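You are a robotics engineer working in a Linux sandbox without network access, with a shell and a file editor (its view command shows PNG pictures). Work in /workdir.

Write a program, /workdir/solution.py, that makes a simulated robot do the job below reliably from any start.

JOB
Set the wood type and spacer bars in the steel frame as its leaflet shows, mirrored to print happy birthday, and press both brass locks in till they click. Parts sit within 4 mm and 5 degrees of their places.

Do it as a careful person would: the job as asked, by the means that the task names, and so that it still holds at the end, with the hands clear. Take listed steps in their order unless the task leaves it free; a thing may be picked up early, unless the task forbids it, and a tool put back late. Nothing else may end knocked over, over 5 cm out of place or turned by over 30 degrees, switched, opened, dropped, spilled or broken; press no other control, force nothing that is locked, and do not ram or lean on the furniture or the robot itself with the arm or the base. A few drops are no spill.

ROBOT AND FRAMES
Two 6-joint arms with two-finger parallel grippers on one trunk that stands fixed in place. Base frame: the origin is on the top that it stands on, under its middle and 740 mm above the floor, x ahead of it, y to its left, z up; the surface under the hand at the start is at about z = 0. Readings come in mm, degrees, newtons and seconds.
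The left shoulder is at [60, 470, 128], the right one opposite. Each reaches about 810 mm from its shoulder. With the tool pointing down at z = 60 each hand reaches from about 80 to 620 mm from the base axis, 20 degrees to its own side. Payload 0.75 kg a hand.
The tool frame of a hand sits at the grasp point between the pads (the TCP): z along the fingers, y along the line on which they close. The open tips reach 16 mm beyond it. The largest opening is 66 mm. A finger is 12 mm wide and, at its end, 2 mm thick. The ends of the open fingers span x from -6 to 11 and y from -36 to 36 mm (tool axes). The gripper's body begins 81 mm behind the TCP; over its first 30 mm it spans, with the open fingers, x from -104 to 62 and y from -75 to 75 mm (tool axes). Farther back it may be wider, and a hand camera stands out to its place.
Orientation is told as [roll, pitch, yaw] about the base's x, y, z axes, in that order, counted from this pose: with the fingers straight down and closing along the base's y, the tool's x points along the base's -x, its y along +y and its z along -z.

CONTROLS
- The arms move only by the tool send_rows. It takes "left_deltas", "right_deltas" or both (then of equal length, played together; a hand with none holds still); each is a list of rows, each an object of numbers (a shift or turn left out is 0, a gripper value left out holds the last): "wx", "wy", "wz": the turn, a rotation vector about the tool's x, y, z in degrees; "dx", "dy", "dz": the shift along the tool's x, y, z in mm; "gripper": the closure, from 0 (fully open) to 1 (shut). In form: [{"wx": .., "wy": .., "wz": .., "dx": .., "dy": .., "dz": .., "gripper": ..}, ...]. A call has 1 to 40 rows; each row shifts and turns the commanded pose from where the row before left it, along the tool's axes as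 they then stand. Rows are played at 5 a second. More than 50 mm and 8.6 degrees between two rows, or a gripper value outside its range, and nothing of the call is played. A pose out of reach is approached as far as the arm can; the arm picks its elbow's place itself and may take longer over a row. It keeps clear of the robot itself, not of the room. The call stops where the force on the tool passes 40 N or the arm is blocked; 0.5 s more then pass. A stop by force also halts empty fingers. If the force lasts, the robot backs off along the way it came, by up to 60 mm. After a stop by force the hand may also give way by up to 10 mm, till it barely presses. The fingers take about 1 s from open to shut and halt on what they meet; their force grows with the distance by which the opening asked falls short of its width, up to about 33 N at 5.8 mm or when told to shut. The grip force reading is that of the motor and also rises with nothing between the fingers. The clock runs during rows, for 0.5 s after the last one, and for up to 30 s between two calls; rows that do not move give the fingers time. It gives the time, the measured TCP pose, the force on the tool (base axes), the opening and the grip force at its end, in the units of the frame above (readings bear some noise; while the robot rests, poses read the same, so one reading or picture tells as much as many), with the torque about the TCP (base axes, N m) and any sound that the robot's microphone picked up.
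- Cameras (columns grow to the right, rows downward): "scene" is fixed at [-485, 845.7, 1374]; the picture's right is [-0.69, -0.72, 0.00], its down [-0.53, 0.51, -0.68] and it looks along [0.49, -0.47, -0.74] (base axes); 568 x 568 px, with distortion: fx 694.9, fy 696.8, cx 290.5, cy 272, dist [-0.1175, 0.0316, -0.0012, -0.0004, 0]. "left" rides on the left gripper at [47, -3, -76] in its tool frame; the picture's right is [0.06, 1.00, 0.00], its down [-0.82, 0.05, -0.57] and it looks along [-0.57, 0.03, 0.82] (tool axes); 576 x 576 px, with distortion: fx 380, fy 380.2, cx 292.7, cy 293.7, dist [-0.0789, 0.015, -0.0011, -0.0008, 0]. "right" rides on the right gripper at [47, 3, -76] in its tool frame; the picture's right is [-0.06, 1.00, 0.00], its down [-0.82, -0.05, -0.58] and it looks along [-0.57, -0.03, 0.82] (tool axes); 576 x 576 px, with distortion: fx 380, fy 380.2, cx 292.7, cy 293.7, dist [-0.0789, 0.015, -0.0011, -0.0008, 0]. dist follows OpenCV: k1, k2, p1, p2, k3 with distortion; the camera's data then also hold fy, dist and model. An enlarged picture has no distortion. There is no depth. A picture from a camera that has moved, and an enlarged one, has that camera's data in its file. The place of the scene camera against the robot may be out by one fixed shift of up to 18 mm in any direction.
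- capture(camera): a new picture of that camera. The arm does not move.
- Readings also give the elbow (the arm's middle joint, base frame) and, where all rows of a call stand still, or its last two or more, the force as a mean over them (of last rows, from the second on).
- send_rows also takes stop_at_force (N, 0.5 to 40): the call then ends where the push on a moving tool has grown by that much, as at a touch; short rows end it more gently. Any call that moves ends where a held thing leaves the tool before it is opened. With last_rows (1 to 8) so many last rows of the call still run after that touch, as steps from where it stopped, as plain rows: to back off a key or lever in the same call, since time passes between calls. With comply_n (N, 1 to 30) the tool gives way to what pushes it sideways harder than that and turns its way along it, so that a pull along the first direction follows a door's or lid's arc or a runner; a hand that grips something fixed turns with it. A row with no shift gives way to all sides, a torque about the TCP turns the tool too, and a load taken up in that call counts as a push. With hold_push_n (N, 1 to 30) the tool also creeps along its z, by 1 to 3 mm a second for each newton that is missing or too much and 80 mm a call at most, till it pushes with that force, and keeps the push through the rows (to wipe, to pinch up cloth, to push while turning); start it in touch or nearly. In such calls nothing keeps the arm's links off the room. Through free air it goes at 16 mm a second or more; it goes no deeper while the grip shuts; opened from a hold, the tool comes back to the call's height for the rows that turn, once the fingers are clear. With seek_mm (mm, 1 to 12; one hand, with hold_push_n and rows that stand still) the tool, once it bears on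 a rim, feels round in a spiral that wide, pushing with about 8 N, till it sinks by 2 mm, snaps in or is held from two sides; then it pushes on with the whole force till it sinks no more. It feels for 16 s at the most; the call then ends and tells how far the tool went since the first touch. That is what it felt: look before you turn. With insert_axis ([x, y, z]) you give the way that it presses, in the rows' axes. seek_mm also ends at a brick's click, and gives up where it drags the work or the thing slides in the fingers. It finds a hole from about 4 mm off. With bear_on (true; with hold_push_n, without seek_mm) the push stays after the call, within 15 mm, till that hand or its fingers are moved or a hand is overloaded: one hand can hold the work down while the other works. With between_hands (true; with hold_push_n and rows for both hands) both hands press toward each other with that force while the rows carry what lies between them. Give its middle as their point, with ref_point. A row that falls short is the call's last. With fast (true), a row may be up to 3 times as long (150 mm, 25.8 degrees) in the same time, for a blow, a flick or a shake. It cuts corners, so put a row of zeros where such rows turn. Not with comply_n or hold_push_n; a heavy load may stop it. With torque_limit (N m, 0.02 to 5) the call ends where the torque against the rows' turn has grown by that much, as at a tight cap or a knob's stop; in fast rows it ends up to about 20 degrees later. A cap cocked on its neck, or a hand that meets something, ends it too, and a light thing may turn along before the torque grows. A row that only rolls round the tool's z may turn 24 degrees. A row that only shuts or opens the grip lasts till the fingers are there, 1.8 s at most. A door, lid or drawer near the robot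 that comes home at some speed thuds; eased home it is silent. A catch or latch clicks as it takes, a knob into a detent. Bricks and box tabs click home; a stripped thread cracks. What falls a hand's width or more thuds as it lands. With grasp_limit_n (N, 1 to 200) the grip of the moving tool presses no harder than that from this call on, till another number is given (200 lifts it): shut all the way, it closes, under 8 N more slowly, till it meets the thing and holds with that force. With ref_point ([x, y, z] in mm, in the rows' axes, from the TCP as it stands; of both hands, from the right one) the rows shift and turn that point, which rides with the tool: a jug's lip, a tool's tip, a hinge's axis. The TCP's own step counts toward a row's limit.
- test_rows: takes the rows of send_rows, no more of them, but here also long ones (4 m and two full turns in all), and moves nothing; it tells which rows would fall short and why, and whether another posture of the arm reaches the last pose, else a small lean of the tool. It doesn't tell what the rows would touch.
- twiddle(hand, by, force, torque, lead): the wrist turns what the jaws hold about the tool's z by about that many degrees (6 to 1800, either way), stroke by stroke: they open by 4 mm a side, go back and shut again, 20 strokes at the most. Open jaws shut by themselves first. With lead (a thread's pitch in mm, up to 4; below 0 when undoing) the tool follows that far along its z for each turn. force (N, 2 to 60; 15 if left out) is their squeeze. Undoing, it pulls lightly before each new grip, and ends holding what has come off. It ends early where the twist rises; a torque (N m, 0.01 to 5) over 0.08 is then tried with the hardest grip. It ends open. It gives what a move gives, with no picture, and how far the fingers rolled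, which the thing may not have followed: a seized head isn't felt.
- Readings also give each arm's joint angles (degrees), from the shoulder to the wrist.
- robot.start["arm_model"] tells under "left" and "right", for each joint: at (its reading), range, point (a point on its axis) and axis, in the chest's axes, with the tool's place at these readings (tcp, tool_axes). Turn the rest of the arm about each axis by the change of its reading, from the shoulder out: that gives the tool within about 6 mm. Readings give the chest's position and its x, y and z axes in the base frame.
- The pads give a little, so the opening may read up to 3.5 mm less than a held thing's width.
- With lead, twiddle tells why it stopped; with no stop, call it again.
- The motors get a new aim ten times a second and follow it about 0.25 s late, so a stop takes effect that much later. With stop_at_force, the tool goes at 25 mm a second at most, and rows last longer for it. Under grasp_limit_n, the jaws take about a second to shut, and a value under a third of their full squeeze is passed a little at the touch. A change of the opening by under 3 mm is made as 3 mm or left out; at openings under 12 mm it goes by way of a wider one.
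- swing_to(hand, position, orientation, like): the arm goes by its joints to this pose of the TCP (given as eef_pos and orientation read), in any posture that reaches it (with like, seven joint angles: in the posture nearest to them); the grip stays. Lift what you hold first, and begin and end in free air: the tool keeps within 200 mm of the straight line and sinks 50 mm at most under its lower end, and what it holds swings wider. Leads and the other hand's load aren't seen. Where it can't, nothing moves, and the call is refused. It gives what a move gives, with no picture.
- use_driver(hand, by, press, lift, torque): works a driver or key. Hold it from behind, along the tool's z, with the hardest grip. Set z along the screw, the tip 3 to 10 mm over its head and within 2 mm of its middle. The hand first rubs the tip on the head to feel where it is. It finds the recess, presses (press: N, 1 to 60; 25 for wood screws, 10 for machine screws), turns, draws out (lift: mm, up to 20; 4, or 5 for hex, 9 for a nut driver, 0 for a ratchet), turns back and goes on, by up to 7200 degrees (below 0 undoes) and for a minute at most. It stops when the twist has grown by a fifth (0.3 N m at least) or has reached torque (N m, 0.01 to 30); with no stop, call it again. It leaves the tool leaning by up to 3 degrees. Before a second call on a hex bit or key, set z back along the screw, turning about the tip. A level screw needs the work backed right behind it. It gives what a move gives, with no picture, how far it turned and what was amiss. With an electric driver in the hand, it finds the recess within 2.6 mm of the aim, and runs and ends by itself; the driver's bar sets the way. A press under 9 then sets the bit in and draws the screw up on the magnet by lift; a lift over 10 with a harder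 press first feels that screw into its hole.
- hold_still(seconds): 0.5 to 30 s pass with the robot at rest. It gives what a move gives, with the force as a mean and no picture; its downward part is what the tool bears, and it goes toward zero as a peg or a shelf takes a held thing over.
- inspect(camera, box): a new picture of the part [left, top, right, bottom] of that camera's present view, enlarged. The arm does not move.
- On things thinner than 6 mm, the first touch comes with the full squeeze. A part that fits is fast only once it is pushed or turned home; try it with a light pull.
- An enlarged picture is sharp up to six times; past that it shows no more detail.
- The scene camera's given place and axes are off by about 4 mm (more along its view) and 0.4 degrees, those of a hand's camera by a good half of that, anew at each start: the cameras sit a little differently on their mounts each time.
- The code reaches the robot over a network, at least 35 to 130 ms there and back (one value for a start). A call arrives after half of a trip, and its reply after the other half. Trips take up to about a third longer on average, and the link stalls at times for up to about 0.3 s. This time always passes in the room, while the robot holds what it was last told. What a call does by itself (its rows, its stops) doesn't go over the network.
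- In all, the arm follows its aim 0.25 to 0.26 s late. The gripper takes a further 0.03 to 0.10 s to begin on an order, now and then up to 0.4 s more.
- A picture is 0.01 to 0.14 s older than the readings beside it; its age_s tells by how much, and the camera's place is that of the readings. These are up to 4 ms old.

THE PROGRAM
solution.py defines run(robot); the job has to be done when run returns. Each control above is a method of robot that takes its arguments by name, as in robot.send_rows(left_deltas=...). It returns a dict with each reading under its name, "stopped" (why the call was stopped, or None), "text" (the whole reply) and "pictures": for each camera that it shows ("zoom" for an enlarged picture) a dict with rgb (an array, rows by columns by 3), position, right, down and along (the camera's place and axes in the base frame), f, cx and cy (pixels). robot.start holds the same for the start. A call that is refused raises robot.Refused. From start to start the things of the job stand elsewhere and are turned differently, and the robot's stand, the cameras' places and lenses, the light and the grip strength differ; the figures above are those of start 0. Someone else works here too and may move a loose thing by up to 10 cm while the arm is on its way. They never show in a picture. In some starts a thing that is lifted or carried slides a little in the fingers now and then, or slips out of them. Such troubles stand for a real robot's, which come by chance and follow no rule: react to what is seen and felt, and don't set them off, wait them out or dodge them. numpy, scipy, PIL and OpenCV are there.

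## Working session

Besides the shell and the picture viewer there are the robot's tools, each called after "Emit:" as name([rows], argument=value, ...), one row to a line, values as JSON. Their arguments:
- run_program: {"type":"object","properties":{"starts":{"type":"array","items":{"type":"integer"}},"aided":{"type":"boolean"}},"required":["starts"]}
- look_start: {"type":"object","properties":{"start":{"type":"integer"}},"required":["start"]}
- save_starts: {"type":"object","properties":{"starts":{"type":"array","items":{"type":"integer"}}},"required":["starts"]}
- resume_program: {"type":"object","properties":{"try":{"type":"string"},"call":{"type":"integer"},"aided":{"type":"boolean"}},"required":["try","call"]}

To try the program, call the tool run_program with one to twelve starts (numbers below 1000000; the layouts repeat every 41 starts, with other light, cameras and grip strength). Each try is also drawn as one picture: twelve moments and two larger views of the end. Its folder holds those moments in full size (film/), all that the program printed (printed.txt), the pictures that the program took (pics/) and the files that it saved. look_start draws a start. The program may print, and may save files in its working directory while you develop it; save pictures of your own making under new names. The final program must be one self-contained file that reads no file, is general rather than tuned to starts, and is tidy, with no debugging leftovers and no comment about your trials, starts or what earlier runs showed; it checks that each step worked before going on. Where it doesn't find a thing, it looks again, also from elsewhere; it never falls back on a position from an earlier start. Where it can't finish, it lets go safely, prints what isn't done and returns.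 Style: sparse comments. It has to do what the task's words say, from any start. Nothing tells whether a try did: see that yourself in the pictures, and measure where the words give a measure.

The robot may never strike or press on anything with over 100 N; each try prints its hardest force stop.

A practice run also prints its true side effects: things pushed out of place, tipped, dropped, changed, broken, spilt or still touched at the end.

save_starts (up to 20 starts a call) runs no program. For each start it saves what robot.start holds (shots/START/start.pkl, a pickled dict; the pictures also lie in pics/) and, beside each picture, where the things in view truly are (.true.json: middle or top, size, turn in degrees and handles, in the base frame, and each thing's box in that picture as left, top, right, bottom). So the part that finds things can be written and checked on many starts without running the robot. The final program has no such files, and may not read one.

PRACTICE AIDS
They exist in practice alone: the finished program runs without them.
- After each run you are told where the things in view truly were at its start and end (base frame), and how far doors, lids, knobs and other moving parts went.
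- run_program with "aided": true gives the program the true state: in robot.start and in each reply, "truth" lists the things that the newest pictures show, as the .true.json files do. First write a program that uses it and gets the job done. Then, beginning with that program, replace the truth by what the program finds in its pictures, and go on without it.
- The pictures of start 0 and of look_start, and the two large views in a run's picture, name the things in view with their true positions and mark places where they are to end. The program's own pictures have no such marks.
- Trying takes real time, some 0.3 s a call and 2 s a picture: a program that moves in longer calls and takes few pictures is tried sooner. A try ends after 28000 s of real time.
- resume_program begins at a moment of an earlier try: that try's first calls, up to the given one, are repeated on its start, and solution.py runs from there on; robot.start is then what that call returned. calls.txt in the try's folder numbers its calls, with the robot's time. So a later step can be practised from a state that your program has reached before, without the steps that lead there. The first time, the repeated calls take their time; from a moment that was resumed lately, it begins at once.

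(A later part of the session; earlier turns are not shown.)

```bash
cd /workdir/w; cat src/c_wfind.py src/d_arm.py
```

```text
RESTS = dict(up=EYE, side=Rx(90), other_side=Rx(-90), end=Ry(90), other_end=Ry(-90), down=Rx(180))
YAWS = np.array([pose(Rz(a)) for a in range(0, 360, 12)])


class Thing:
    def __init__(self, part, T, score=0.0):
        self.part, self.T, self.score = part, T, score
        self.lead, self.quality, self.whole, self.close, self.tries = 0.0, 0.0, 1.0, False, 0

    @property
    def p(self):
        return self.T[:3, 3]

    @property
    def box(self):
        return self.T @ self.part.bulk[0], self.part.bulk[1]

    @property
    def upright(self):
        return self.T[2, 2] > 0.75

    @property
    def strength(self):
        return self.score / dict(block=125, lock=170, bar=450)[self.part.kind]

    @property
    def sure(self):
        return self.strength > 1 and self.lead > 20 and self.whole > 0.9

    def overlaps(self, other):
        mine, its = (apply(t.T, 0.5 * t.part.rim[0] * (1, 1.8 if t.part.kind == "bar" else 1, 1)) for t in (self, other))
        return min(distance(mine, other.box).min(), distance(its, self.box).min()) < 0

    def like(self, other):
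        """Whether the two would be handled alike."""
        same_way = angle(self.T[:3, 2], other.T[:3, 2]) < 40 or self.part.kind == "bar"
        if not (self.upright or other.upright):
            return same_way and self.part.kind == other.part.kind
        turned = self.T[:3, 0] @ other.T[:3, 0]
        return same_way and self.part is other.part and (abs(turned) if self.part.twofold else turned) > 0.8


def step(x, low, high):
    return np.clip((x - low) / (high - low), 0, 1)


class Finder(Plan):
    """Finds parts in a view by trying their edges, ink and colours at all likely poses."""

    def __init__(self, view, centre, reach, rests_at):
        super().__init__(view, centre, SLAB + 14, reach, 1.0)
        self.rests_at = rests_at
        L = cv2.GaussianBlur(np.log(self.warp(view.rgb).astype(np.float32) + 10), (0, 0), 0.8)
        red, yellow = L[..., 0] - L[..., 1], 2.2 * L[..., 1] - L[..., 2] - 1.2 * L[..., 0]
        usual = np.median(yellow[self.free > 0]) if self.free.any() else 0.0
        yellow = yellow - usual
        grey = L[..., :2].mean(2)
        dark = np.tanh(cv2.morphologyEx(grey, cv2.MORPH_BLACKHAT, np.ones((11, 11), np.uint8)) / 0.3)
        brass = step(yellow, 0.3, 0.55)
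        glare = step(L[..., 1], 5.45, 5.53)
        ruddy = cv2.morphologyEx((red - 0.8 * yellow) * self.free, cv2.MORPH_TOPHAT, np.ones((35, 35), np.uint8))
        self.orange = step(ruddy, 0.1, 0.22) * step(L[..., 0], 4.2, 4.6) * step(-yellow, -0.06, 0) * self.free
        dull = 1 - step(L[..., 0], 3.6, 4.3)
        wood = 0.6 * step(yellow, 0, 0.12) - 0.2 - 0.8 * dark - brass - self.orange - dull
        colours = [wood, 2 * dark - 0.7, 1.2 * brass + 0.4 * glare * (1 - brass) - 0.4 - dull, 1.2 * self.orange - 0.6]
        busy = [cv2.blur(cv2.blur(np.maximum(m - 0.25, 0), (37, 37)), (21, 21)) for m in self.maps]
        self.busy = np.max([np.sqrt(np.abs(busy[k] * busy[k + 4])) for k in range(4)], 0) * self.free
        self.maps = (np.array([m - 0.3 for m in self.maps] + colours) * self.free).astype(np.float32)

    def probes(self, part, T):
        """For poses T of a part: where to look in which map, and with what weight."""
        R, p = T[:, :3, :3].transpose(0, 2, 1), T[:, None, :3, 3]
        eye = (self.view.eye - p) @ T[:, :3, :3]
        P, D = part.rim
        seen = ((np.abs(P) > part.half - 0.01) & (np.sign(P) * eye > np.abs(P))).any(2)
        uv, k = self.edges(P @ R + p, D @ R)
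        length = np.sqrt(1 - (unit(eye - P) * D).sum(2) ** 2) * 8 * part.half.sum() / len(P)
        S = part.spots
        area = np.maximum((unit(eye - S[:, :3]) * S[:, 3:6]).sum(2), 0) * S[:, 6] * 0.2
        kind = np.broadcast_to(S[:, 7].astype(int), area.shape)
        return np.hstack([uv, self.flat(S[:, :3] @ R + p)]), np.hstack([k, kind]), np.hstack([seen * length, area])

    def scan(self, part, T, reach, stride):
        """The best level shift of each pose, with its score."""
        uv, k, w = self.probes(part, T)
        order = np.argsort(w == 0, axis=1, kind="stable")[:, :(w > 0).sum(1).max()]
        pick = np.arange(len(T))[:, None], order
        uv, k, w = np.round(uv[pick]).astype(int) - reach, k[pick], w[pick].astype(np.float32)
        w *= ((uv >= 0) & (uv < self.size - 2 * reach)).all(2)
        uv = np.clip(uv, 0, self.size - 2 * reach - 1)
        windows = sliding_window_view(self.maps, (2 * reach + 1,) * 2, (1, 2))[..., ::stride, ::stride]
        n = windows.shape[-1]
        score = (w[:, None] @ windows[k, uv[..., 1], uv[..., 0]].reshape(*k.shape, -1))[:, 0]
        best, T = score.argmax(1), T.copy()
        T[:, :2, 3] += np.column_stack([best % n, best // n]) * stride - reach
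        return score.max(1), T

    def likeness(self, part, T):
        """How well a part's face shows its letter or its ribs."""
        facing = unit(self.view.eye - apply(T, (0, 0, part.half[2]))) @ T[:3, 2]
        u = np.arange(-17.5, 17.5, 0.5)
        P = apply(T, part.face if part.kind == "block" else grid((-2.5, 0, 2.5), u, part.half[2:]))
        seen = self.view.sees(P)
        if part.kind == "bar" or facing < 0.2 or seen.mean() < 0.3:
            return 0
        shade = sample(self.view.log, self.view.project(P)[None])[0]
        if part.kind == "lock":
            line = shade[:, 1].reshape(3, -1).mean(0)
            line = line - np.polyval(np.polyfit(u, line, 3), u)
            ribs = abs(line @ np.exp(2j * np.pi * u / 5)) / len(u) / (line.std() + 0.02)
            return 200 * min(2 * facing, 1) * seen.mean() * (ribs - 0.22)
        ink = shade[seen] @ (-2, 0, 1)
        a, b = ink - ink.mean(), part.pattern[seen] - part.pattern[seen].mean()
        return 150 * facing * seen.mean() * (unit(a) @ unit(b) - 0.6)

    def settle(self, part, T, others, loose):
        """Fits a part to the edges and scores it."""
        A = np.kron(np.eye(2), T[:3, :3].T)
        cov = A @ doubt(3, 3, 1.5 + loose / 3, loose, loose, 5) @ A.T
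        k = self.view.f / norm(self.view.eye - T[:3, 3])
        fit = self.view.fit(part, T, cov, (1.5 * k, k, max(1, 0.6 * k), max(0.8, 0.4 * k)), others)
        uv, k, w = self.probes(part, fit.T[None])
        colour = [sample(self.maps[c], uv[:, k[0] == c])[0] @ w[0, k[0] == c] for c in set(k[0]) if c >= WOOD]
        body = fit.seen[:part.body].sum()
        edges = (fit.match[:body] - 0.35).sum() * 8 * part.half.sum() / part.body + (fit.match[body:] - 0.35).sum()
        off = untwist(inv(T) @ fit.T)
        thing = Thing(part, fit.T, edges + sum(colour) + self.likeness(part, fit.T) - off @ inv(cov) @ off)
        thing.quality = fit.quality
        thing.whole = self.view.sees(apply(fit.T, part.P[:part.body])).mean()
        return thing

    def identify(self, uv, any_rest=False, others=()):
        """The best explanation of what lies near a point of the plan."""
        xy = self.origin + uv
        tries = []
        for lean, ground, loose in self.rests_at(xy):
            for part in PARTS.values():
                if part.kind == "bar":
                    continue
                rests = ["up"]
                if part.kind == "lock":
                    rests += ["end", "side"] if any_rest else ["end"]
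                elif part.name in ("I", "H", "flower") and loose < 2:
                    rests += ["side", "end", "down"] if any_rest else ["side"]
                elif any_rest and loose < 2:
                    rests += ["side", "other_side"]
                T = np.vstack([shift(*xy, ground + part.drop(RESTS[rest])) @ pose(lean)
                               @ YAWS[:15 if part.twofold and rest in ("up", "down") or part.kind == "lock" else 30] @ pose(RESTS[rest])
                               for rest in rests])
                score, T = self.scan(part, T, 14, 2)
                tries += [(score[i], part, T[i], loose) for i in np.argsort(-score)[:4]]
        tries.sort(key=lambda t: -t[0])
        if tries[0][0] < 25:
            return None
        closer = []
        for _, part, T, loose in tries[:24]:
            turns = np.array([pose(Rz(a) @ T[:3, :3], T[:3, 3]) for a in (-6, -3, 0, 3, 6)])
            score, turns = self.scan(part, turns, 3, 1)
            closer.append((score.max(), part, turns[score.argmax()], loose))
        closer.sort(key=lambda t: -t[0])
        things = [self.settle(part, T, others, loose) for _, part, T, loose in closer[:7]]
        return self.best(things + [self.turned_over(t) for t in things if t.part.kind == "lock"])

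    def turned_over(self, thing):
        other = copy.copy(thing)
        other.T = thing.T @ pose(Ry(180))
        other.score += self.likeness(thing.part, other.T) - self.likeness(thing.part, thing.T)
        return other

    @staticmethod
    def best(things):
        best = max(things, key=lambda t: t.score)
        best.lead = best.score - max([t.score for t in things if not best.like(t)] + [0.6 * best.score])
        return best

    def bars(self, others=()):
        bar, out = PARTS["bar"], []
        n, labels = cv2.connectedComponents(cv2.morphologyEx((self.orange > 0.5).astype(np.uint8), cv2.MORPH_OPEN, np.ones((5, 5))))
        for label in range(1, n):
            uv = np.argwhere(labels == label)[:, ::-1]
            if len(uv) < 700:
                continue
            axis = np.linalg.eigh(np.cov(uv.T))[1][:, 1]
            mid = self.origin + uv.mean(0)
            if any(distance(np.r_[mid, t.p[2]], t.box) < 5 for t in out):
                continue
            tries = []
            for ground in {g for _, g, loose in self.rests_at(mid) if loose < 2}:
                yaw = np.degrees(np.arctan2(-axis[0], axis[1]))
                T = [pose(Rz(yaw + a), (*mid, ground + bar.half[2])) @ shift(y=s)
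                     for a in (-6, -3, 0, 3, 6) for s in range(-66, 67, 12)]
                score, T = self.scan(bar, np.array(T), 6, 2)
                thing = self.settle(bar, T[score.argmax()], others, 3.0)
                tries.append(thing)
            out.append(self.best(tries))
        return [t for t in out if t.score > 200 and t.quality > 0.5]

    def confirm(self, thing, others=()):
        """A known thing, fitted anew."""
        T = np.array([pose(Rz(a) @ thing.T[:3, :3], thing.p) for a in (-3, 0, 3)])
        score, T = self.scan(thing.part, T, 6, 1)
        return self.settle(thing.part, T[score.argmax()], others, 1.5)

    def erase(self, thing):
        hull = cv2.convexHull(np.round(self.flat(corners(thing.box))).astype(np.int32))
        mask = cv2.fillConvexPoly(np.zeros((self.size,) * 2, np.uint8), hull, 1)
        self.maps[:, cv2.erode(mask, np.ones((5, 5))) > 0] = -0.1
        self.busy[cv2.dilate(mask, np.ones((17, 17))) > 0] = 0

    def everything(self, any_rest=False, seeds=()):
        found = self.bars()
        for thing in found:
            self.erase(thing)
        seeds = [np.round(p[:2] - self.origin).astype(int) for p in seeds]
        while seeds or self.busy.max() > 0.022:
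            uv = seeds.pop() if seeds else np.array(np.unravel_index(self.busy.argmax(), self.busy.shape)[::-1])
            thing = self.identify(uv, any_rest)
            cv2.circle(self.busy, uv.tolist(), 18, 0, -1)
            if thing and thing.score > 25 and not thing.sure and np.abs(thing.p[:2] - self.origin - uv).max() > 10:
                again = self.identify(np.round(thing.p[:2] - self.origin), any_rest)
                thing = again if again and again.score > thing.score else thing
            if thing and thing.score > 40:
                found.append(thing)
                self.erase(thing)
        return found


UPPER, FORE, HAND, BEND = 305.85, 300.0, 199.75, 11.23
LIMITS = np.array([[-120, 76.5], [-104, 70], [2, 178], [-175, 175], [-105, 126], [-175, 175.0]])


def adjoint(T):
    """Carries a small shift and turn (mm, degrees) out of T's axes."""
    R, p = T[:3, :3], T[:3, 3]
    A = np.zeros((6, 6))
    A[:3, :3] = A[3:, 3:] = R
    A[:3, 3:] = np.radians(np.cross(p, R.T).T)
    return A


class Model:
    """An arm's kinematics, and how its true place differs from its readings, learnt from pictures of the frame."""

    SPREAD = np.array([15, 2, 2, 4, 3, 4] + [100, 100, 3] + [0.3, 0.3, 0.3] + [0.4, 0.4, 0.4])
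    NOISE = doubt(0.6, 0.6, 0.6, 0.15, 0.15, 0.15)

    def __init__(self, side):
        self.side = s = side
        self.shoulder = np.array([60, 470 * s, 128.0])
        axes = [[0.0598 * s, -0.8166, -0.5742], [0.9982, 0.0489 * s, 0.0344 * s], [0, -0.5752, 0.818]]
        self.mount = pose(Rotation.from_matrix(axes).as_matrix(), (47, -3 * s, -76))
        self.x, self.cov = np.zeros(len(self.SPREAD)), np.diag(self.SPREAD ** 2)
        self.sightings = []

    def chain(self, q):
        A = Rz(-self.side * q[0])
        B = A @ Ry(q[1] + q[2])
        C = B @ Rz(-self.side * q[3])
        R = C @ Ry(q[4]) @ Rz(-self.side * q[5])
        elbow = self.shoulder + UPPER * (A @ Ry(q[1] + BEND))[:, 2]
        wrist = elbow + FORE * B[:, 2]
        axes = np.array([-self.side * A[:, 2], A[:, 1], A[:, 1], -self.side * B[:, 2], C[:, 1], -self.side * R[:, 2]])
        return pose(R, wrist + HAND * R[:, 2]), axes, np.array([self.shoulder] * 2 + [elbow] + [wrist] * 3)

    def forward(self, q):
        return self.chain(q)[0]

    def inverse(self, T):
        R, s = T[:3, :3], self.side
        w = T[:3, 3] - HAND * R[:, 2] - self.shoulder
        c = (w @ w - UPPER ** 2 - FORE ** 2) / (2 * UPPER * FORE)
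        if abs(c) > 1:
            return None
        e = np.arccos(c)
        q0 = -s * np.degrees(np.arctan2(w[1], w[0]))
        q1 = np.degrees(np.arctan2(np.hypot(w[0], w[1]), w[2]) - np.arctan2(FORE * np.sin(e), UPPER + FORE * c)) - BEND
        q2 = np.degrees(e) + BEND
        M = (Rz(-s * q0) @ Ry(q1 + q2)).T @ R
        wrist = -s * np.arctan2(M[1, 2], M[0, 2]), np.arccos(np.clip(M[2, 2], -1, 1)), -s * np.arctan2(M[2, 1], -M[2, 0])
        return np.r_[q0, q1, q2, np.degrees(wrist)]

    def loads(self, q):
        """How far each joint's outer mass hangs off its axis."""
        T, axes, points = self.chain(q)
        lever = np.cross(T[:3, 3] - 100 * T[:3, 2] - points, (0, 0, -1))
        out = np.zeros((6, 3))
        out[[1, 2, 3, 4], [0, 1, 2, 2]] = ((lever * axes).sum(1) / (0.1, 400, 300, 100, 100, 100))[1:5]
        return out

    def tool(self, q):
        return shift(*self.x[6:9]) @ self.forward(q + self.x[:6] + self.loads(q) @ self.x[12:])

    def joints(self, T):
        """The joint readings at which the tool truly stands at T."""
        q = self.inverse(shift(*-self.x[6:9]) @ T)
        return None if q is None else q - self.x[:6] - self.loads(q - self.x[:6]) @ self.x[12:]

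    def camera(self, q):
        """The camera's pose, and how it moves (in its own axes) with each learnt value."""
        load = self.loads(q)
        T, axes, points = self.chain(q + self.x[:6] + load @ self.x[12:])
        C = T @ self.mount @ pose(turn(self.x[9:12]))
        R, J = C[:3, :3], np.zeros((6, len(self.x)))
        J[:3, :6], J[3:, :6] = np.radians(np.cross(axes, C[:3, 3] - points) @ R).T, (axes @ R).T
        J[:3, 6:9], J[3:, 9:12], J[:, 12:] = R.T, EYE, J[:, :6] @ load
        return shift(*self.x[6:9]) @ C, J

    def camera_doubt(self, q):
        J = self.camera(q)[1]
        return J @ self.cov @ J.T + self.NOISE

    def learn(self, q, C, info):
        """Takes in that the camera stood at C, as sure as info says."""
        self.sightings.append((q, C, inv(inv(info + 1e-6 * np.eye(6)) + self.NOISE)))
        self.solve(3)

    def solve(self, rounds):
        for _ in range(rounds):
            A, b = np.diag(self.SPREAD ** -2.0), -self.x / self.SPREAD ** 2
            for i, (q, C, weight) in enumerate(self.sightings):
                model, J = self.camera(q)
                r = untwist(inv(model) @ C)
                if len(self.sightings) > 4:
                    weight = weight / (1 + r @ weight @ r / 30)
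                A, b = A + J.T @ weight @ J, b + J.T @ weight @ r
            self.cov = inv(A)
            self.x = self.x + self.cov @ b


BODY = np.vstack([
    grid(np.linspace(-40, 62, 7), np.linspace(-75, 75, 9), (-81,)), grid((-40, 10, 62), (-75, 0, 75), (-115,)),
    grid((-60, -80, -104), np.linspace(-45, 45, 5), (-88,)), grid((-104,), (-45, 0, 45), (-135,)),
    grid((40, 55), (-20, 0, 20), (-74,)), grid((-45, 45), (-45, 45), (-160, -200, -235))])
FINGER = np.array([(x, y, 16 - d) for d in (0, 4, 9, 15, 22, 30, 40, 52, 66, 82) for y in (0.04 * d, 1.5 + 0.32 * d)
                   for x in np.linspace(-1.5 - 0.17 * d, 8.6 + 0.24 * d, 3)])


def fingers(opening):
    one = FINGER + (0, opening / 2, 0)
    return np.vstack([one, one * (1, -1, 1)])


class Arm(Model):
    """Moves an arm. Weight and friction leave each joint short of its aim, so aims lead by that much."""

    PLAY = np.array([0.32, 0.7, 0.42, 0.13, 0.08, 0.28])
    SAG = np.array([0.97, 0.6, 0.48])

    def __init__(self, robot, name):
        super().__init__(1 if name == "left" else -1)
        self.robot, self.name = robot, name
        self.read(robot.start)
        self.goal, self.aim, self.adrift = self.q, self.aim_for(self.q), False
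        self.held, self.lost, self.clicks = None, None, 0

    @property
    def T(self):
        return self.tool(self.q)

    def read(self, reply):
        R = Rotation.from_euler("xyz", reply[self.name + "_orientation"], degrees=True).as_matrix()
        self.q = self.inverse(pose(R @ DOWN, reply[self.name + "_eef_pos"]))
        if self.q is None:
            self.q = np.delete(np.array(reply[self.name + "_joint angles"], float), 2)
        self.opening = reply[self.name + "_opening"]
        self.reply = reply

    def reaches(self, T, ease=0):
        """The joints for a pose if it lies well within the arm's range."""
        q = self.joints(T)
        if q is None or (q < LIMITS[:, 0] + 7).any() or (q > LIMITS[:, 1] - (1.5 + ease / 4, 5, 5, 5, 5, 5)).any():
            return None
        return q if q[2] > 28 + ease and q[4] > 12 + ease and abs(q[3]) < 110 else None

    def aim_for(self, q):
        return self.forward(q - self.loads(q) @ self.SAG)

    def rows(self, qs):
        aim, rows = self.aim, []
        for q in qs:
            T = self.aim_for(q)
            rows.append(dict(zip(("dx", "dy", "dz", "wx", "wy", "wz"), untwist(inv(aim) @ T).round(5).tolist())))
            aim = T
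        return rows

    def send(self, rows, **options):
        self.read(self.robot.send_rows(**{self.name + "_deltas": rows}, **options))
        self.clicks += any(sound in str(self.reply.get("heard")) for sound in ("snap", "click"))
        if self.reply["stopped"]:
            self.goal, self.aim, self.adrift = self.q, self.aim_for(self.q), True
        if self.held and self.opening < self.held.width - 6:
            self.lost, self.held = Thing(self.held.part, self.T @ inv(self.held.G)), None
            raise Mishap(f"the {self.lost.part.name} slipped out of the hand")
        if self.reply["stopped"]:
            raise Mishap("the arm was stopped")

    def follow(self, qs, openings=(), touching=False, **options):
        """Plays joint waypoints, and openings given with the numbers of their rows."""
        aims, lead, last = [], np.zeros(6), self.goal
        for q in qs:
            lead = np.clip(lead + (q - last) / 0.03, -1, 1)
            aims.append(q + self.PLAY * lead)
            last = q
        rows = self.rows(aims + [aims[-1], aims[-1], last])
        for i, opening in openings:
            rows[i]["gripper"] = float(np.clip(1 - opening / 66, 0, 1))
        for i in range(0, len(rows), 40):
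            self.send(rows[i:i + 40], **options)
        self.goal, self.aim = last, self.aim_for(last)
        off = norm(self.T[:3, 3] - self.tool(last)[:3, 3])
        if not touching and (off < 5 or off > 25 or options.get("fast")):
            trust = 1.0 if self.adrift or np.abs(last - self.q).max() > 0.9 else 0.3
            self.goal, self.aim, self.adrift = self.q, self.aim_for(last + trust * (self.q - last)), False

    def swings(self, qs):
        """Waypoints along a path that is straight in the joints, eased at both ends."""
        qs = np.array([self.goal, *qs])
        fine = np.vstack([qs[:1]] + [np.linspace(a, b, 9)[1:] for a, b in zip(qs, qs[1:])])
        poses = [self.forward(q) for q in fine]
        steps = np.array([untwist(inv(a) @ b) for a, b in zip(poses, poses[1:])])
        time = np.r_[0, np.cumsum(np.abs(np.column_stack([norm(steps[:, :3], axis=1), steps[:, 3:]]) / (38, 7, 7, 14)).max(1) + 1e-6)]
        n = int(time[-1]) + 4
        speed = np.minimum(np.minimum(np.arange(n) + 0.7, n - np.arange(n) - 0.6) / 2.2, 1)
        ticks = np.cumsum(speed) / speed.sum() * time[-1]
        return list(np.column_stack([np.interp(ticks, time, joint) for joint in fine.T]))

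    def glide(self, path, pace=8, **options):
        """Goes along straight lines through true poses, pace mm a row. A number in the path is an opening to take there."""
        qs, openings, last = [], [], self.tool(self.goal)
        for T in path:
            if np.isscalar(T):
                qs += [qs[-1]] * 3 if qs else [self.goal]
                openings.append((len(qs) - 1, T))
                qs.append(qs[-1])
                continue
            d = untwist(inv(last) @ T)
            n = int(max(norm(d[:3]), 3 * norm(d[3:])) / pace) + 1
            qs += [self.joints(last @ twist(d * (i + 1) / n)) for i in range(n)]
            last = T
        if any(q is None or (q < LIMITS[:, 0]).any() or (q > LIMITS[:, 1]).any() for q in qs):
            raise Mishap("a straight move is out of reach")
        self.follow(qs, openings, **options)

    def settle(self, path, within=2.0):
        """Goes along a path in free air, and corrects what friction has left."""
        for _ in range(3):
            self.glide(path, 10)
            path = path[-1:]
            off = untwist(inv(path[0]) @ self.T)
            if norm(off[:3]) < within and norm(off[3:]) < 0.6 * within:
                break
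        if norm(off[:3]) > 5:
            raise Mishap("something is in the hand's way")

    def view(self):
        view = View(self.robot.capture(camera=self.name)["pictures"][self.name], self.camera(self.q)[0])
        view.tool = view.T @ inv(self.mount)
        for P in finger_points(self.opening, 1.0):
            view.cover(view.free, apply(view.tool, P))
        return view


def find_fingers(view, arm):
    """How far the fingers appear from where the camera's mount puts them."""
    view, shape, cov = view.unmasked(), finger_shape(arm.opening), doubt(3, 3, 3, 0.02, 0.02, 0.02)
    fits = [view.fit(shape, view.tool @ shift(x, y), cov, (6, 4, 2.5, 1.5, 1), mean=view.tool) for x, y in grid((-2, 0, 2), (-2, 0, 2))]
    return (inv(view.tool) @ max(fits, key=lambda f: f.quality).T)[:3, 3]
```

```bash
cd /workdir/w; cat src/e_bench.py
```

```text
def octagon(x, y, apothem, top):
    return [(pose(Rz(a), (x, y, top / 2)), np.array([apothem, 0.415 * apothem, top / 2])) for a in (0, 45, 90, 135)]


ROBOT = octagon(0, 0, 55, 25) + octagon(0, 0, 30, 600)
for y in (-470, 470):
    ROBOT += octagon(60, y, 98, 14) + octagon(60, y, 68, 190)
TABLE = span(-400, 1200, -900, 900, -100, 0)


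class Obstacles:
    def __init__(self, boxes):
        T = np.array([b[0] for b in boxes])
        self.R, self.p, self.half = T[:, :3, :3], T[:, :3, 3], np.array([b[1] for b in boxes])

    def gaps(self, P, among=slice(None)):
        d = np.abs((P - self.p[among, None]) @ self.R[among]) - self.half[among, None]
        return norm(np.maximum(d, 0), axis=2) + np.minimum(d.max(2), 0)

    def clearance(self, P):
        mid = P.mean(0)
        near = self.gaps(mid[None])[:, 0] < norm(P - mid, axis=1).max() + 30
        return self.gaps(P, near).min() if near.any() else 30.0

    def room(self, T, opening, spare=5):
        """How clear a hand is of everything; its body keeps some more distance than its fingers."""
        return min(self.clearance(apply(T, fingers(opening))), self.clearance(apply(T, BODY)) - spare)


class Bench:
    """What is known of the work place, and the ways to look at it and to move about in it."""

    def __init__(self, robot):
        self.robot = robot
        self.arms = [Arm(robot, "left"), Arm(robot, "right")]
        self.frame, self.slab = None, None
        self.things, self.placed = [], []
        self.active = None

    def leaflet(self):
        x0, x1, y0, y1 = self.slab if self.slab else (0, 480, -50, 50)
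        return moved(pose(Ry(15), (x1 - 2, (y0 + y1) / 2, 0)), [span(0, 120, -217, 217, 0, 340)])

    def set_parts(self):
        return [Thing(t.part, self.frame @ t.T).box for t in self.placed]

    def obstacles(self, without=None):
        boxes = [TABLE, *ROBOT, *self.leaflet(), *[t.box for t in self.things if t is not without]]
        if self.slab:
            boxes += [span(*self.slab, 0, SLAB), *moved(self.frame, FRAME.solids), *self.set_parts()]
        else:
            boxes += [span(0, 700, -600, 600, 0, 35)]
        return Obstacles(boxes)

    def rests_at(self, xy):
        """How a part may rest at a place: its lean, the ground's height, and how unsure that lean is."""
        x0, x1, y0, y1 = self.slab
        out = np.array([x0 - xy[0], xy[0] - x1, y0 - xy[1], xy[1] - y1])
        rests = [(EYE, SLAB, 1.0)] * int(out.max() < 14) + [(EYE, 0.0, 1.0)] * int(out.max() > 0)
        if out.max() < 28:
            rests += [((Ry(-22), Ry(22), Rx(22), Rx(-22))[k], 5.5, 5.0) for k in np.flatnonzero(out > -12)]
        return rests

    def use(self, arm):
        """Clears the middle of the other arm."""
        if self.active is not arm:
            self.active = other = self.arms[arm.side > 0]
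            self.travel(other, pose(DOWN, (250, other.side * 340, 230)))
            self.active = arm

    def routes(self, arm, T, opening):
        """Lists of joint waypoints from here to T that keep the hand and its load clear."""
        goal = arm.reaches(T)
        if goal is None:
            return
        obstacles, here = self.obstacles(), arm.tool(arm.goal)
        load = apply(inv(arm.held.G), arm.held.part.rim[0]) if arm.held else np.zeros((1, 3))

        def room(q):
            T = arm.tool(q)
            return min(obstacles.room(T, max(opening, arm.opening)), obstacles.clearance(apply(T, load)))

        def lifted(T, z):
            return arm.reaches(pose(T[:3, :3], (*T[:2, 3], max(z, T[2, 3]))))

        hubs = [arm.reaches(pose(Rz(arm.side * a) @ DOWN, (300, arm.side * 230, z))) for z in (120, 190) for a in (0, -90, 90)]
        ways = [[]] + [[lifted(here, z), lifted(T, z)] for z in (100, 140, 200)]
        ways += [[lifted(here, z), hub, lifted(T, z)] for z in (110, 190) for hub in hubs]
        first, last, tight = room(arm.goal), room(goal), []
        for way in ways:
            qs = [arm.goal] + [q for q in way if q is not None] + [goal]
            path = np.vstack([np.linspace(a, b, int(np.abs(b - a) @ (0.5, 0.5, 0.4, 0.2, 0.2, 0.1)) + 2) for a, b in zip(qs, qs[1:])])
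            gone = np.minimum(first - 1 + 0.8 * np.abs(path - path[0]).sum(1), last - 1 + 0.8 * np.abs(path - goal).sum(1))
            worst = min(room(q) - min(18, need) for q, need in zip(path, gone))
            if worst >= 0:
                yield arm.swings(qs[1:])
            elif worst > -10:
                tight.append((-worst, qs[1:]))
        for _, qs in sorted(tight, key=lambda t: t[0]):
            yield arm.swings(qs)

    def route(self, arm, T, opening, onward=()):
        """The first route that the robot, which keeps clear of itself, would not cut short."""
        for qs in itertools.islice(self.routes(arm, T, opening), 8):
            whole = qs[::len(qs) // 30 + 1] + qs[-1:] + [arm.joints(T) for T in onward]
            P = np.array([arm.forward(q)[:3, 3] for q in whole])
            if P[:, 0].min() > 190 and norm(P[:, :2] - arm.shoulder[:2], axis=1).min() > 215:
                return qs
            text = self.robot.test_rows(**{arm.name + "_deltas": arm.rows(whole)})["text"]
            if "fall short" not in text:
                return qs
            if "no clear posture" in text:
                break
        return None

    def travel(self, arm, T, opening=None):
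        self.use(arm)
        qs = self.route(arm, T, opening or 0)
        if qs is None:
            raise Mishap("no clear way for the arm")
        arm.follow(qs, [] if opening is None else [(0, opening)], fast=True)
        if norm(arm.T[:3, 3] - T[:3, 3]) > 20:
            raise Mishap("the arm did not get through")

    def outlooks(self, arm, point, far, toward=EYE[2]):
        """Hand poses from which the camera sees a point from about the given side, best first."""
        ray = arm.mount[:3, :3] @ unit(np.array([0, -0.28, 1]))
        found = []
        for yaw, tilt in itertools.product(range(0, 360, 15), range(-30, 31, 10)):
            R = Rz(yaw) @ Ry(tilt) @ DOWN
            T = pose(R, point - R @ (far * ray + arm.mount[:3, 3]))
            q = arm.reaches(T, 4)
            if q is not None and abs(q[3]) < 80:
                found.append((angle(-R @ ray, toward) + 0.03 * np.abs(q - arm.q).sum(), T))
        obstacles = self.obstacles()
        return ((cost, T) for cost, T in sorted(found, key=lambda f: f[0]) if obstacles.room(T, 66) > 15)

    def look(self, arm, point, far, toward=EYE[2]):
        for _, T in itertools.islice(self.outlooks(arm, point, far, toward), 0, 60, 3):
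            try:
                self.travel(arm, T, None if arm.held else 66)
                return arm.view()
            except Mishap:
                if arm.lost:
                    raise
        return None

    def nearest_arm(self, p):
        return self.arms[int(p[1] < 0)]

    def calibrate(self, arm):
        """Learns from several pictures of the frame where the hand and its camera truly are."""
        s = arm.side
        guesses = [(300, 0), (320, 110 * s), (320, -90 * s), (220, 0), (400, 0)]
        for guess in ([] if self.frame is None else [self.frame[:2, 3]]) + guesses:
            view = self.look(arm, np.array([guess[0], guess[1] + 30 * s, 20]), 310)
            fit = view and search_frame(view, guess)
            if fit and fit.quality > 0.5 and len(fit.match) > 130:
                break
        else:
            raise Failure("the steel frame is not to be seen")
        if self.frame is None:
            self.frame = level(fit.T, SLAB)
        tips = []
        for step in ((0, 60, 130, -90, 0), (0, 40, 120, 0, 0), (0, 30, 120, 90, 25), (0, -20, 95, 90, 25), None):
            if fit.quality > 0.5:
                A = adjoint(inv(fit.T) @ view.T)
                tips.append(find_fingers(view, arm))
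                arm.learn(arm.q, self.frame @ inv(fit.T) @ view.T, A.T @ fit.info @ A / 10)
            if step is None:
                break
            x, y, z, yaw, tilt = step
            T = self.frame @ pose(Rz(s * yaw) @ Ry(tilt) @ DOWN, (x, s * y, z))
            self.travel(arm, next(M @ T for M in (shift(y=s * d) for d in range(0, 200, 20)) if arm.reaches(M @ T, 5) is not None))
            view = arm.view()
            fit = max(search_frame(view, self.frame[:2, 3], 40), track(view, FRAME, self.frame, doubt(9, 9, 9, 3, 3, 3), spread=3.0),
                      key=lambda f: f.match.sum())
        if len(tips) < 4:
            raise Failure("the frame's pictures disagree")
        arm.mount = shift(*-np.median(tips, 0)) @ arm.mount
        arm.solve(3)

    def align(self):
        """Turns and shifts all that was learnt so that the two shoulders stand where they truly do."""
        left, right = feet = [arm.shoulder + arm.x[6:9] * (1, 1, 0) for arm in self.arms]
        yaw = np.degrees(np.arctan2(*(left - right)[:2]))
        M = shift(*(self.arms[0].shoulder + self.arms[1].shoulder) / 2) @ pose(Rz(yaw)) @ shift(*-(left + right) / 2)
        self.frame = M @ self.frame
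        for arm, foot in zip(self.arms, feet):
            arm.x[0] -= arm.side * yaw
            arm.x[6:8] = (apply(M, foot) - arm.shoulder)[:2]

    def measure_slab(self, views):
        """The slab's sides are where grey turns to the table's colour."""
        centre, reach, mm = self.frame[:2, 3], 560, 2.0
        sums, counts = 0, 0
        for view in views:
            plan = Plan(view, centre, SLAB, reach, mm)
            red = plan.warp(view.log[..., 0] - view.log[..., 1])
            xy = np.dstack(np.meshgrid(*[np.arange(plan.size) * mm] * 2)) + plan.origin
            good = cv2.erode(plan.free, np.ones((7, 7))) * (norm(xy - view.eye[:2], axis=2) < 260)
            slopes = np.array([cv2.Sobel(red, -1, 1, 0, ksize=5), cv2.Sobel(red, -1, 0, 1, ksize=5)])
            sums, counts = sums + np.tanh(slopes / 4) * good, counts + good
        slopes, offsets = sums / np.maximum(counts, 1), np.arange(plan.size) * mm - reach
        sides = []
        for axis, (least, across) in enumerate(((95, 380), (200, 120))):
            band = np.abs(offsets) < across
            profile = slopes[0][band].sum(0) if axis == 0 else slopes[1][:, band].sum(1)
            sides += [centre[axis] + offsets[(s * profile * (s * offsets > least) * (s * offsets < 2.6 * least)).argmax()] for s in (-1, 1)]
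        self.slab = tuple(sides)

    def notice(self, view, centre, reach, target=None):
        """Brings the list of loose things up to date from a picture."""
        for box in [*ROBOT, *self.leaflet(), *moved(self.frame, [span(-82, 82, -98, 98, 0, RIM)]), *self.set_parts()]:
            view.cover(view.free, corners(box))
        finder = Finder(view, centre, reach, self.rests_at)
        kept = []
        for thing in self.things:
            P = apply(thing.T, thing.part.rim[0])
            others = [t.box for t in self.things if t is not thing]
            inside = (np.abs(finder.flat(P) - finder.size / 2) < finder.size / 2 - 8).all(1)
            shown = (view.sees(P) & inside & ~hidden(P, view.eye, others)).mean()
            if thing is target or shown > 0.6 and not thing.sure:
                if shown < 0.8:
                    kept.append(thing)
                continue
            if shown > 0.8 and finder.confirm(thing, others).score < 0.4 * min(thing.score, 150):
                continue
            kept.append(thing)
            if thing.sure:
                finder.erase(thing)
        weak = [t for t in self.things if t not in kept and not t.sure and t is not target]
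        seeds = [target.p] if target and target.part.kind != "bar" else []
        found = [t for t in finder.everything(target is not None, seeds) if -30 < t.p[0] < 640 and abs(t.p[1]) < 580]
        for thing in found:
            thing.close = norm(view.eye - thing.p) < 210 and thing.whole > 0.9
        if target in kept and any(t.overlaps(target) and t.whole > 0.6 and t.score > 0.5 * target.score for t in found):
            kept.remove(target)
        self.things = []
        rivals = kept + found + [t for t in weak if t.score > 80 and any(t.overlaps(f) for f in found)]
        for thing in sorted(rivals, key=lambda t: -t.strength * (2 if t.close and t in found else 1)):
            if not any(thing.overlaps(t) for t in self.things):
                self.things.append(thing)
        return [t for t in found if t in self.things]

    def survey_views(self, arm, turn=0):
        spots = ((470, 90), (470, 310), (310, 390), (140, 320), (100, 150), (290, 200))
        toward = unit(np.array([np.cos(2.1 * turn), np.sin(2.1 * turn), 3])) if turn else EYE[2]
        for x, y in spots:
            view = self.look(arm, np.array([x, arm.side * y, 20.0]), 300, toward)
            if view:
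                yield view

    def explore(self):
        for arm in self.arms:
            self.calibrate(arm)
        self.align()
        views = [view for arm in self.arms[::-1] for view in self.survey_views(arm)]
        self.measure_slab(views)
        for view in views:
            self.notice(view, view.eye, 250)
```

```bash
cd /workdir/w; cat src/f_fetch.py
```

```text
def above(T, height):
    return shift(z=height) @ T


def pad_at(R, point):
    """The tool pose with axes R that has the middle of its pads' ends at a point."""
    return pose(R, point) @ shift(-3.8, 0, -11)


def leaning(side, tilt):
    """Tool axes that close along x and lean to the arm's own side, with the camera looking down."""
    return Rz(90 * side) @ Ry(tilt) @ DOWN


class Grasp:
    def __init__(self, arm, thing, T, G, opening):
        self.arm, self.thing, self.part, self.G, self.opening, self.rest = arm, thing, thing.part, G, opening, None
        self.T, self.tries = T @ G, 0
        self.width = 2 * np.abs(G[:3, 1]) @ thing.part.half


class Fetcher(Bench):
    """Gets a part into a hand the way it has to be held, setting it down and turning it first where needed."""

    def opening_for(self, arm, T, width, obstacles, least):
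        if arm.reaches(T) is None or arm.reaches(above(T, 60)) is None:
            return None
        for gap in (16, 11, 7):
            opening = min(width + gap, 66)
            if all(obstacles.room(above(T, z), opening) > least for z in (0, 14, 35)):
                return opening
        return None

    def direct_grasps(self, thing, place, obstacles, least=0.8):
        part, options = thing.part, []
        for arm, flip, tilt in itertools.product(self.arms, (0, 180)[:1 + part.twofold], (25, 18, 32, 10)):
            if part.kind == "bar":
                pads = [(abs(y - 30) / 4, (0, arm.side * y, 4.5)) for y in (30, 42, 18)]
            else:
                pads = [(3 * k, (0, 0, part.half[2] - depth)) for k, depth in enumerate((4.8, 2.8))]
            for cost, pad in pads:
                G = pad_at(leaning(arm.side, tilt), pad)
                T = thing.T @ pose(Rz(flip))
                q = arm.reaches(T @ G)
                if q is not None:
                    cost += abs(tilt - 25) / 3 + abs(q[3]) / 25 + abs(q[5]) / 100 - arm.side * thing.p[1] / 40 - (arm is self.active)
                    options.append((cost, arm, T, G))
        for _, arm, T, G in sorted(options, key=lambda o: o[0]):
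            if all(arm.reaches(place @ shift(y=-12 * arm.side, z=z) @ G, 8) is not None for z in (0, 60)):
                opening = self.opening_for(arm, T @ G, 2 * part.half[0], obstacles, least)
                if opening:
                    yield Grasp(arm, thing, T, G, opening)

    def other_grasps(self, thing, obstacles, flips, least=0.8):
        """Grasps for moving a part, each with the part's axis that is to point up afterwards."""
        part, k = thing.part, np.abs(thing.T[2, :3]).argmax()
        up, options = EYE[k] * np.sign(thing.T[2, k]), []
        for axis, s in itertools.product(range(3), (-1, 1)):
            if axis == k or part.half[axis] > 26:
                continue
            y = s * EYE[axis]
            x = np.cross(y, -up)
            turns = [(new, tilt) for new, tilts in ((x, (-50, -55, -45)), (-x, (40, 35, 45))) for tilt in tilts if new[2] > up[2]]
            for new, tilt in turns if flips else [(up, t) for t in (0, 15, -15, 30, -30, -45)]:
                slides = (0, -25, 25, -50, 50) if part.kind == "bar" else (0,)
                for arm, lift, slide in itertools.product(self.arms, (0, 3, 6), slides):
                    height = np.abs(up) @ part.half
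                    pad = up * (max(9.5 - height if flips else height - 6, 0) + lift) + x * slide
                    if pad @ up > height - (1 if flips else -1):
                        continue
                    G = pad_at(np.column_stack([x, y, -up]) @ Ry(tilt), pad)
                    q = arm.reaches(thing.T @ G)
                    if q is not None:
                        cost = lift + abs(slide) / 5 + abs(q[3]) / 25 - arm.side * thing.p[1] / 40 + 2 * (axis > 0)
                        options.append((cost + (abs(tilt + 5) - 45 if flips else abs(tilt)) ** 2 / 100, arm, G, new))
        for _, arm, G, new in sorted(options, key=lambda o: o[0]):
            opening = self.opening_for(arm, thing.T @ G, 2 * np.abs(G[:3, 1]) @ part.bulk[1], obstacles, least)
            if opening:
                yield Grasp(arm, thing, thing.T, G, opening), new

    def resting_places(self, grasp, up, obstacles):
        """Free places and turns on the slab where a grasp can leave its part with the given axis up."""
        arm, part = grasp.arm, grasp.thing.part
        R = next(R for R in RESTS.values() if (R @ up)[2] > 0.9)
        x0, x1, y0, y1 = self.slab
        spots = grid(np.arange(x0 + 35, x1 - 60, 25), np.arange(y0 + 35, y1 - 30, 25), (SLAB + 45,))
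        clutter = Obstacles([t.box for t in self.things if t is not grasp.thing] + moved(self.frame, FRAME.solids))
        free = clutter.gaps(spots - (0, 0, 32)).min(0)
        cost = norm(spots[:, :2] - (290, 170 * arm.side), axis=1) / 6 - np.minimum(free, 75)
        used = []
        for spot in spots[np.argsort(cost)]:
            if len(used) < 10 and all(norm(spot - u) > 55 for u in used):
                used.append(spot)
                poses = [pose(Rz(a) @ R, (*spot[:2], SLAB + part.drop(R))) for a in range(0, 360, 15)]
                joints = [(arm.reaches(T @ grasp.G, 3), T) for T in poses]
                for _, T in sorted([(abs(q[3]) + abs(q[5]) / 5, T) for q, T in joints if q is not None], key=lambda c: c[0]):
                    if clutter.clearance(apply(T, part.rim[0])) > 15 and self.opening_for(arm, T @ grasp.G, grasp.width, obstacles, 0.8):
                        yield T

    def plan(self, thing, place):
        obstacles = self.obstacles(thing)
        for least in (0.8, -1.5, -5):
            if thing.upright:
                for grasp in self.direct_grasps(thing, place, obstacles, least):
                    if self.allowed(grasp):
                        return grasp
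            for flips in (False,) if thing.upright else (True, False):
                for grasp, up in itertools.islice(filter(lambda g: self.allowed(g[0]), self.other_grasps(thing, obstacles, flips, least)), 5):
                    for T in itertools.islice(self.resting_places(grasp, up, obstacles), 40):
                        later = Thing(thing.part, T)
                        follow = self.direct_grasps(later, place, obstacles) if later.upright else self.other_grasps(later, obstacles, True)
                        if next(follow, None):
                            grasp.rest = T
                            return grasp
        return None

    def allowed(self, grasp):
        """Asks the robot about grasps near its own body."""
        arm, p = grasp.arm, grasp.T[:3, 3]
        if p[0] > 190 and norm(p[:2] - arm.shoulder[:2]) > 215:
            return True
        self.use(arm)
        return self.route(arm, above(grasp.T, 60), 66, [above(grasp.T, z) for z in (30, 0)]) is not None

    def choose(self, name):
        """The thing to go for next: the part itself, or else whatever may turn out to be it."""
        part = PARTS[name]

        def rank(t):
            if t.part is part and (t.upright or part.kind != "block"):
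                return 3 - t.tries + min(t.strength, 1.2) * 1.5 + t.upright / 2 + t.strength / 100
            if t.part.kind == part.kind == "block" and not t.upright:
                return 2.5 - t.tries - abs(t.part.half[1] - part.half[1]) / 100 + (t.score > 85)
            return -9 if t.close else 1.5 - t.tries - t.sure - t.score / 1000

        best = max(self.things, key=rank, default=None)
        return best if best and rank(best) > 0.5 else None

    def inspect(self, thing, grasp):
        """Looks closely at a thing, and returns what lies there now."""
        view = None
        if thing.upright and grasp and grasp.T[2, 2] < -0.7 and grasp.T[2, 0] > -0.1 and not thing.tries:
            self.travel(grasp.arm, above(grasp.T, 60), 66)
            view = grasp.arm.view()
        else:
            arm = grasp.arm if grasp else self.nearest_arm(thing.p)
            far = 200 if thing.part.kind == "bar" else 160
            toward = EYE[2] + 0.35 * thing.tries * Rz(130 * thing.tries)[:, 0]
            if not thing.upright:
                face = thing.T[:3, 2]
                sides = [toward + 0.75 * s * face for s in (1, -1)]
                toward = min(sides, key=lambda d: next(self.outlooks(arm, thing.p, far, d), (99,))[0] - 4 * d @ face)
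            view = self.look(arm, thing.p, far, toward)
        if view is None:
            thing.tries += 1
            return None
        found = self.notice(view, thing.p, 140 if thing.part.kind == "bar" else 100, thing)
        seen = next((t for t in found if t.overlaps(thing)), None)
        if seen:
            seen.tries, seen.close = thing.tries, True
        elif thing in self.things:
            thing.tries += 1
        else:
            self.search_near(thing.p)
        return seen

    def search_near(self, p):
        view = self.look(self.nearest_arm(p), np.array([p[0], p[1], 20.0]), 290)
        if view:
            self.notice(view, p, 200)

    def pick(self, grasp):
        arm, thing = grasp.arm, grasp.thing
        thing.tries, thing.close = thing.tries + 1, False
        if arm is not self.active or norm(untwist(inv(arm.T) @ above(grasp.T, 60)) / (2, 2, 2, 1, 1, 1)) > 12:
            self.travel(arm, above(grasp.T, 60), grasp.opening)
        arm.settle([above(grasp.T, 45), grasp.opening, above(grasp.T, 17)])
        arm.glide([grasp.T, 0], 6, touching=True)
        if abs(arm.opening - grasp.width + 1) > 4:
            arm.glide([grasp.opening, above(grasp.T, 60)], 12)
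            return False
        self.things.remove(thing)
        arm.held = grasp
        arm.glide([above(grasp.T, 60)], 12)
        return True

    def check_grip(self, arm, view):
        """Fits the held part, which may have slid between the pads. Returns its box."""
        part, A = arm.held.part, np.kron(np.eye(2), arm.held.G[:3, :3])
        cov = A @ doubt(3, 0.7, 3, 1.5, 4, 1.5) @ A.T
        pads = moved(view.tool, [span(-4, 12, s * (arm.opening / 2 + 1), s * (arm.opening / 2 + 9), -30, 16) for s in (-1, 1)])
        bare = view.unmasked()
        fit = track(bare, part, view.tool @ inv(arm.held.G), cov, pads)
        if fit.quality < 0.62:
            slid = [view.tool @ shift(z=11) @ pose(Ry(a), (x, 0, z - 11)) @ inv(arm.held.G)
                    for x, z, a in grid(range(-8, 9, 4), range(-4, 13, 4), range(-24, 25, 8))]
            fits = [bare.fit(part, T, cov, (8, 5, 3, 2, 1.5, 1), pads) for T in slid]
            fit = max([fit] + [f for f in fits if f.quality > fit.quality + 0.1], key=lambda f: f.match.sum())
        if fit.quality > 0.4:
            arm.held.G = inv(fit.T) @ view.tool
        arm.held.quality = fit.quality
        return Thing(part, view.tool @ inv(arm.held.G)).box

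    def let_go(self, arm, gap):
        arm.held, here = None, arm.T
        arm.glide([min(arm.opening + gap, 66), above(here, 24), 66, above(here, 55)], 8)

    def set_down(self, arm, T):
        grasp, part = arm.held, arm.held.part
        self.travel(arm, above(T @ arm.held.G, 40))
        self.check_grip(arm, arm.view())
        arm.settle([above(T @ arm.held.G, 12)], 3)
        arm.glide([above(T @ arm.held.G, -3)], 4, touching=True)
        thing = Thing(part, T, grasp.thing.score)
        self.things.append(thing)
        self.let_go(arm, 12)
        return thing

    def put_aside(self, arm):
        """Leaves the held part on the slab, whichever way up is nearest."""
        grasp, obstacles = arm.held, self.obstacles()
        ups = np.vstack([EYE, -EYE])
        for up in sorted(ups, key=lambda up: up @ grasp.G[:3, 2] - 0.2 * up[2])[:2]:
            for T in self.resting_places(grasp, up, obstacles):
                return self.set_down(arm, T)
        raise Failure(f"there is no place to leave the {grasp.part.name}")

    def fetch(self, name, place):
        searches, staged = 0, None
        arm = self.active
        if arm.held:
            arm.held.tries += 1
            if arm.held.rest is None and arm.held.tries < 3:
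                return arm
            staged = self.put_aside(arm)
        for _ in range(30):
            thing, staged = staged or self.choose(name), None
            if thing is None:
                searches += 1
                if searches > 2:
                    break
                for arm in self.arms:
                    for view in self.survey_views(arm, searches):
                        self.notice(view, view.eye, 250)
                continue
            wanted = thing.part.name == name or thing.part.kind == PARTS[name].kind and not thing.upright
            seen = self.inspect(thing, self.plan(thing, place) if wanted else None)
            if seen is None or not (seen.part.name == name or seen.part.kind == PARTS[name].kind and not seen.upright):
                continue
            grasp = self.plan(seen, place) if seen.lead > 6 or seen.tries > 1 else None
            if grasp is None:
                seen.tries += 1
            elif self.pick(grasp):
                if grasp.rest is None:
                    return grasp.arm
                staged = self.set_down(grasp.arm, grasp.rest)
        raise Failure(f"no {name} could be found and taken")
```

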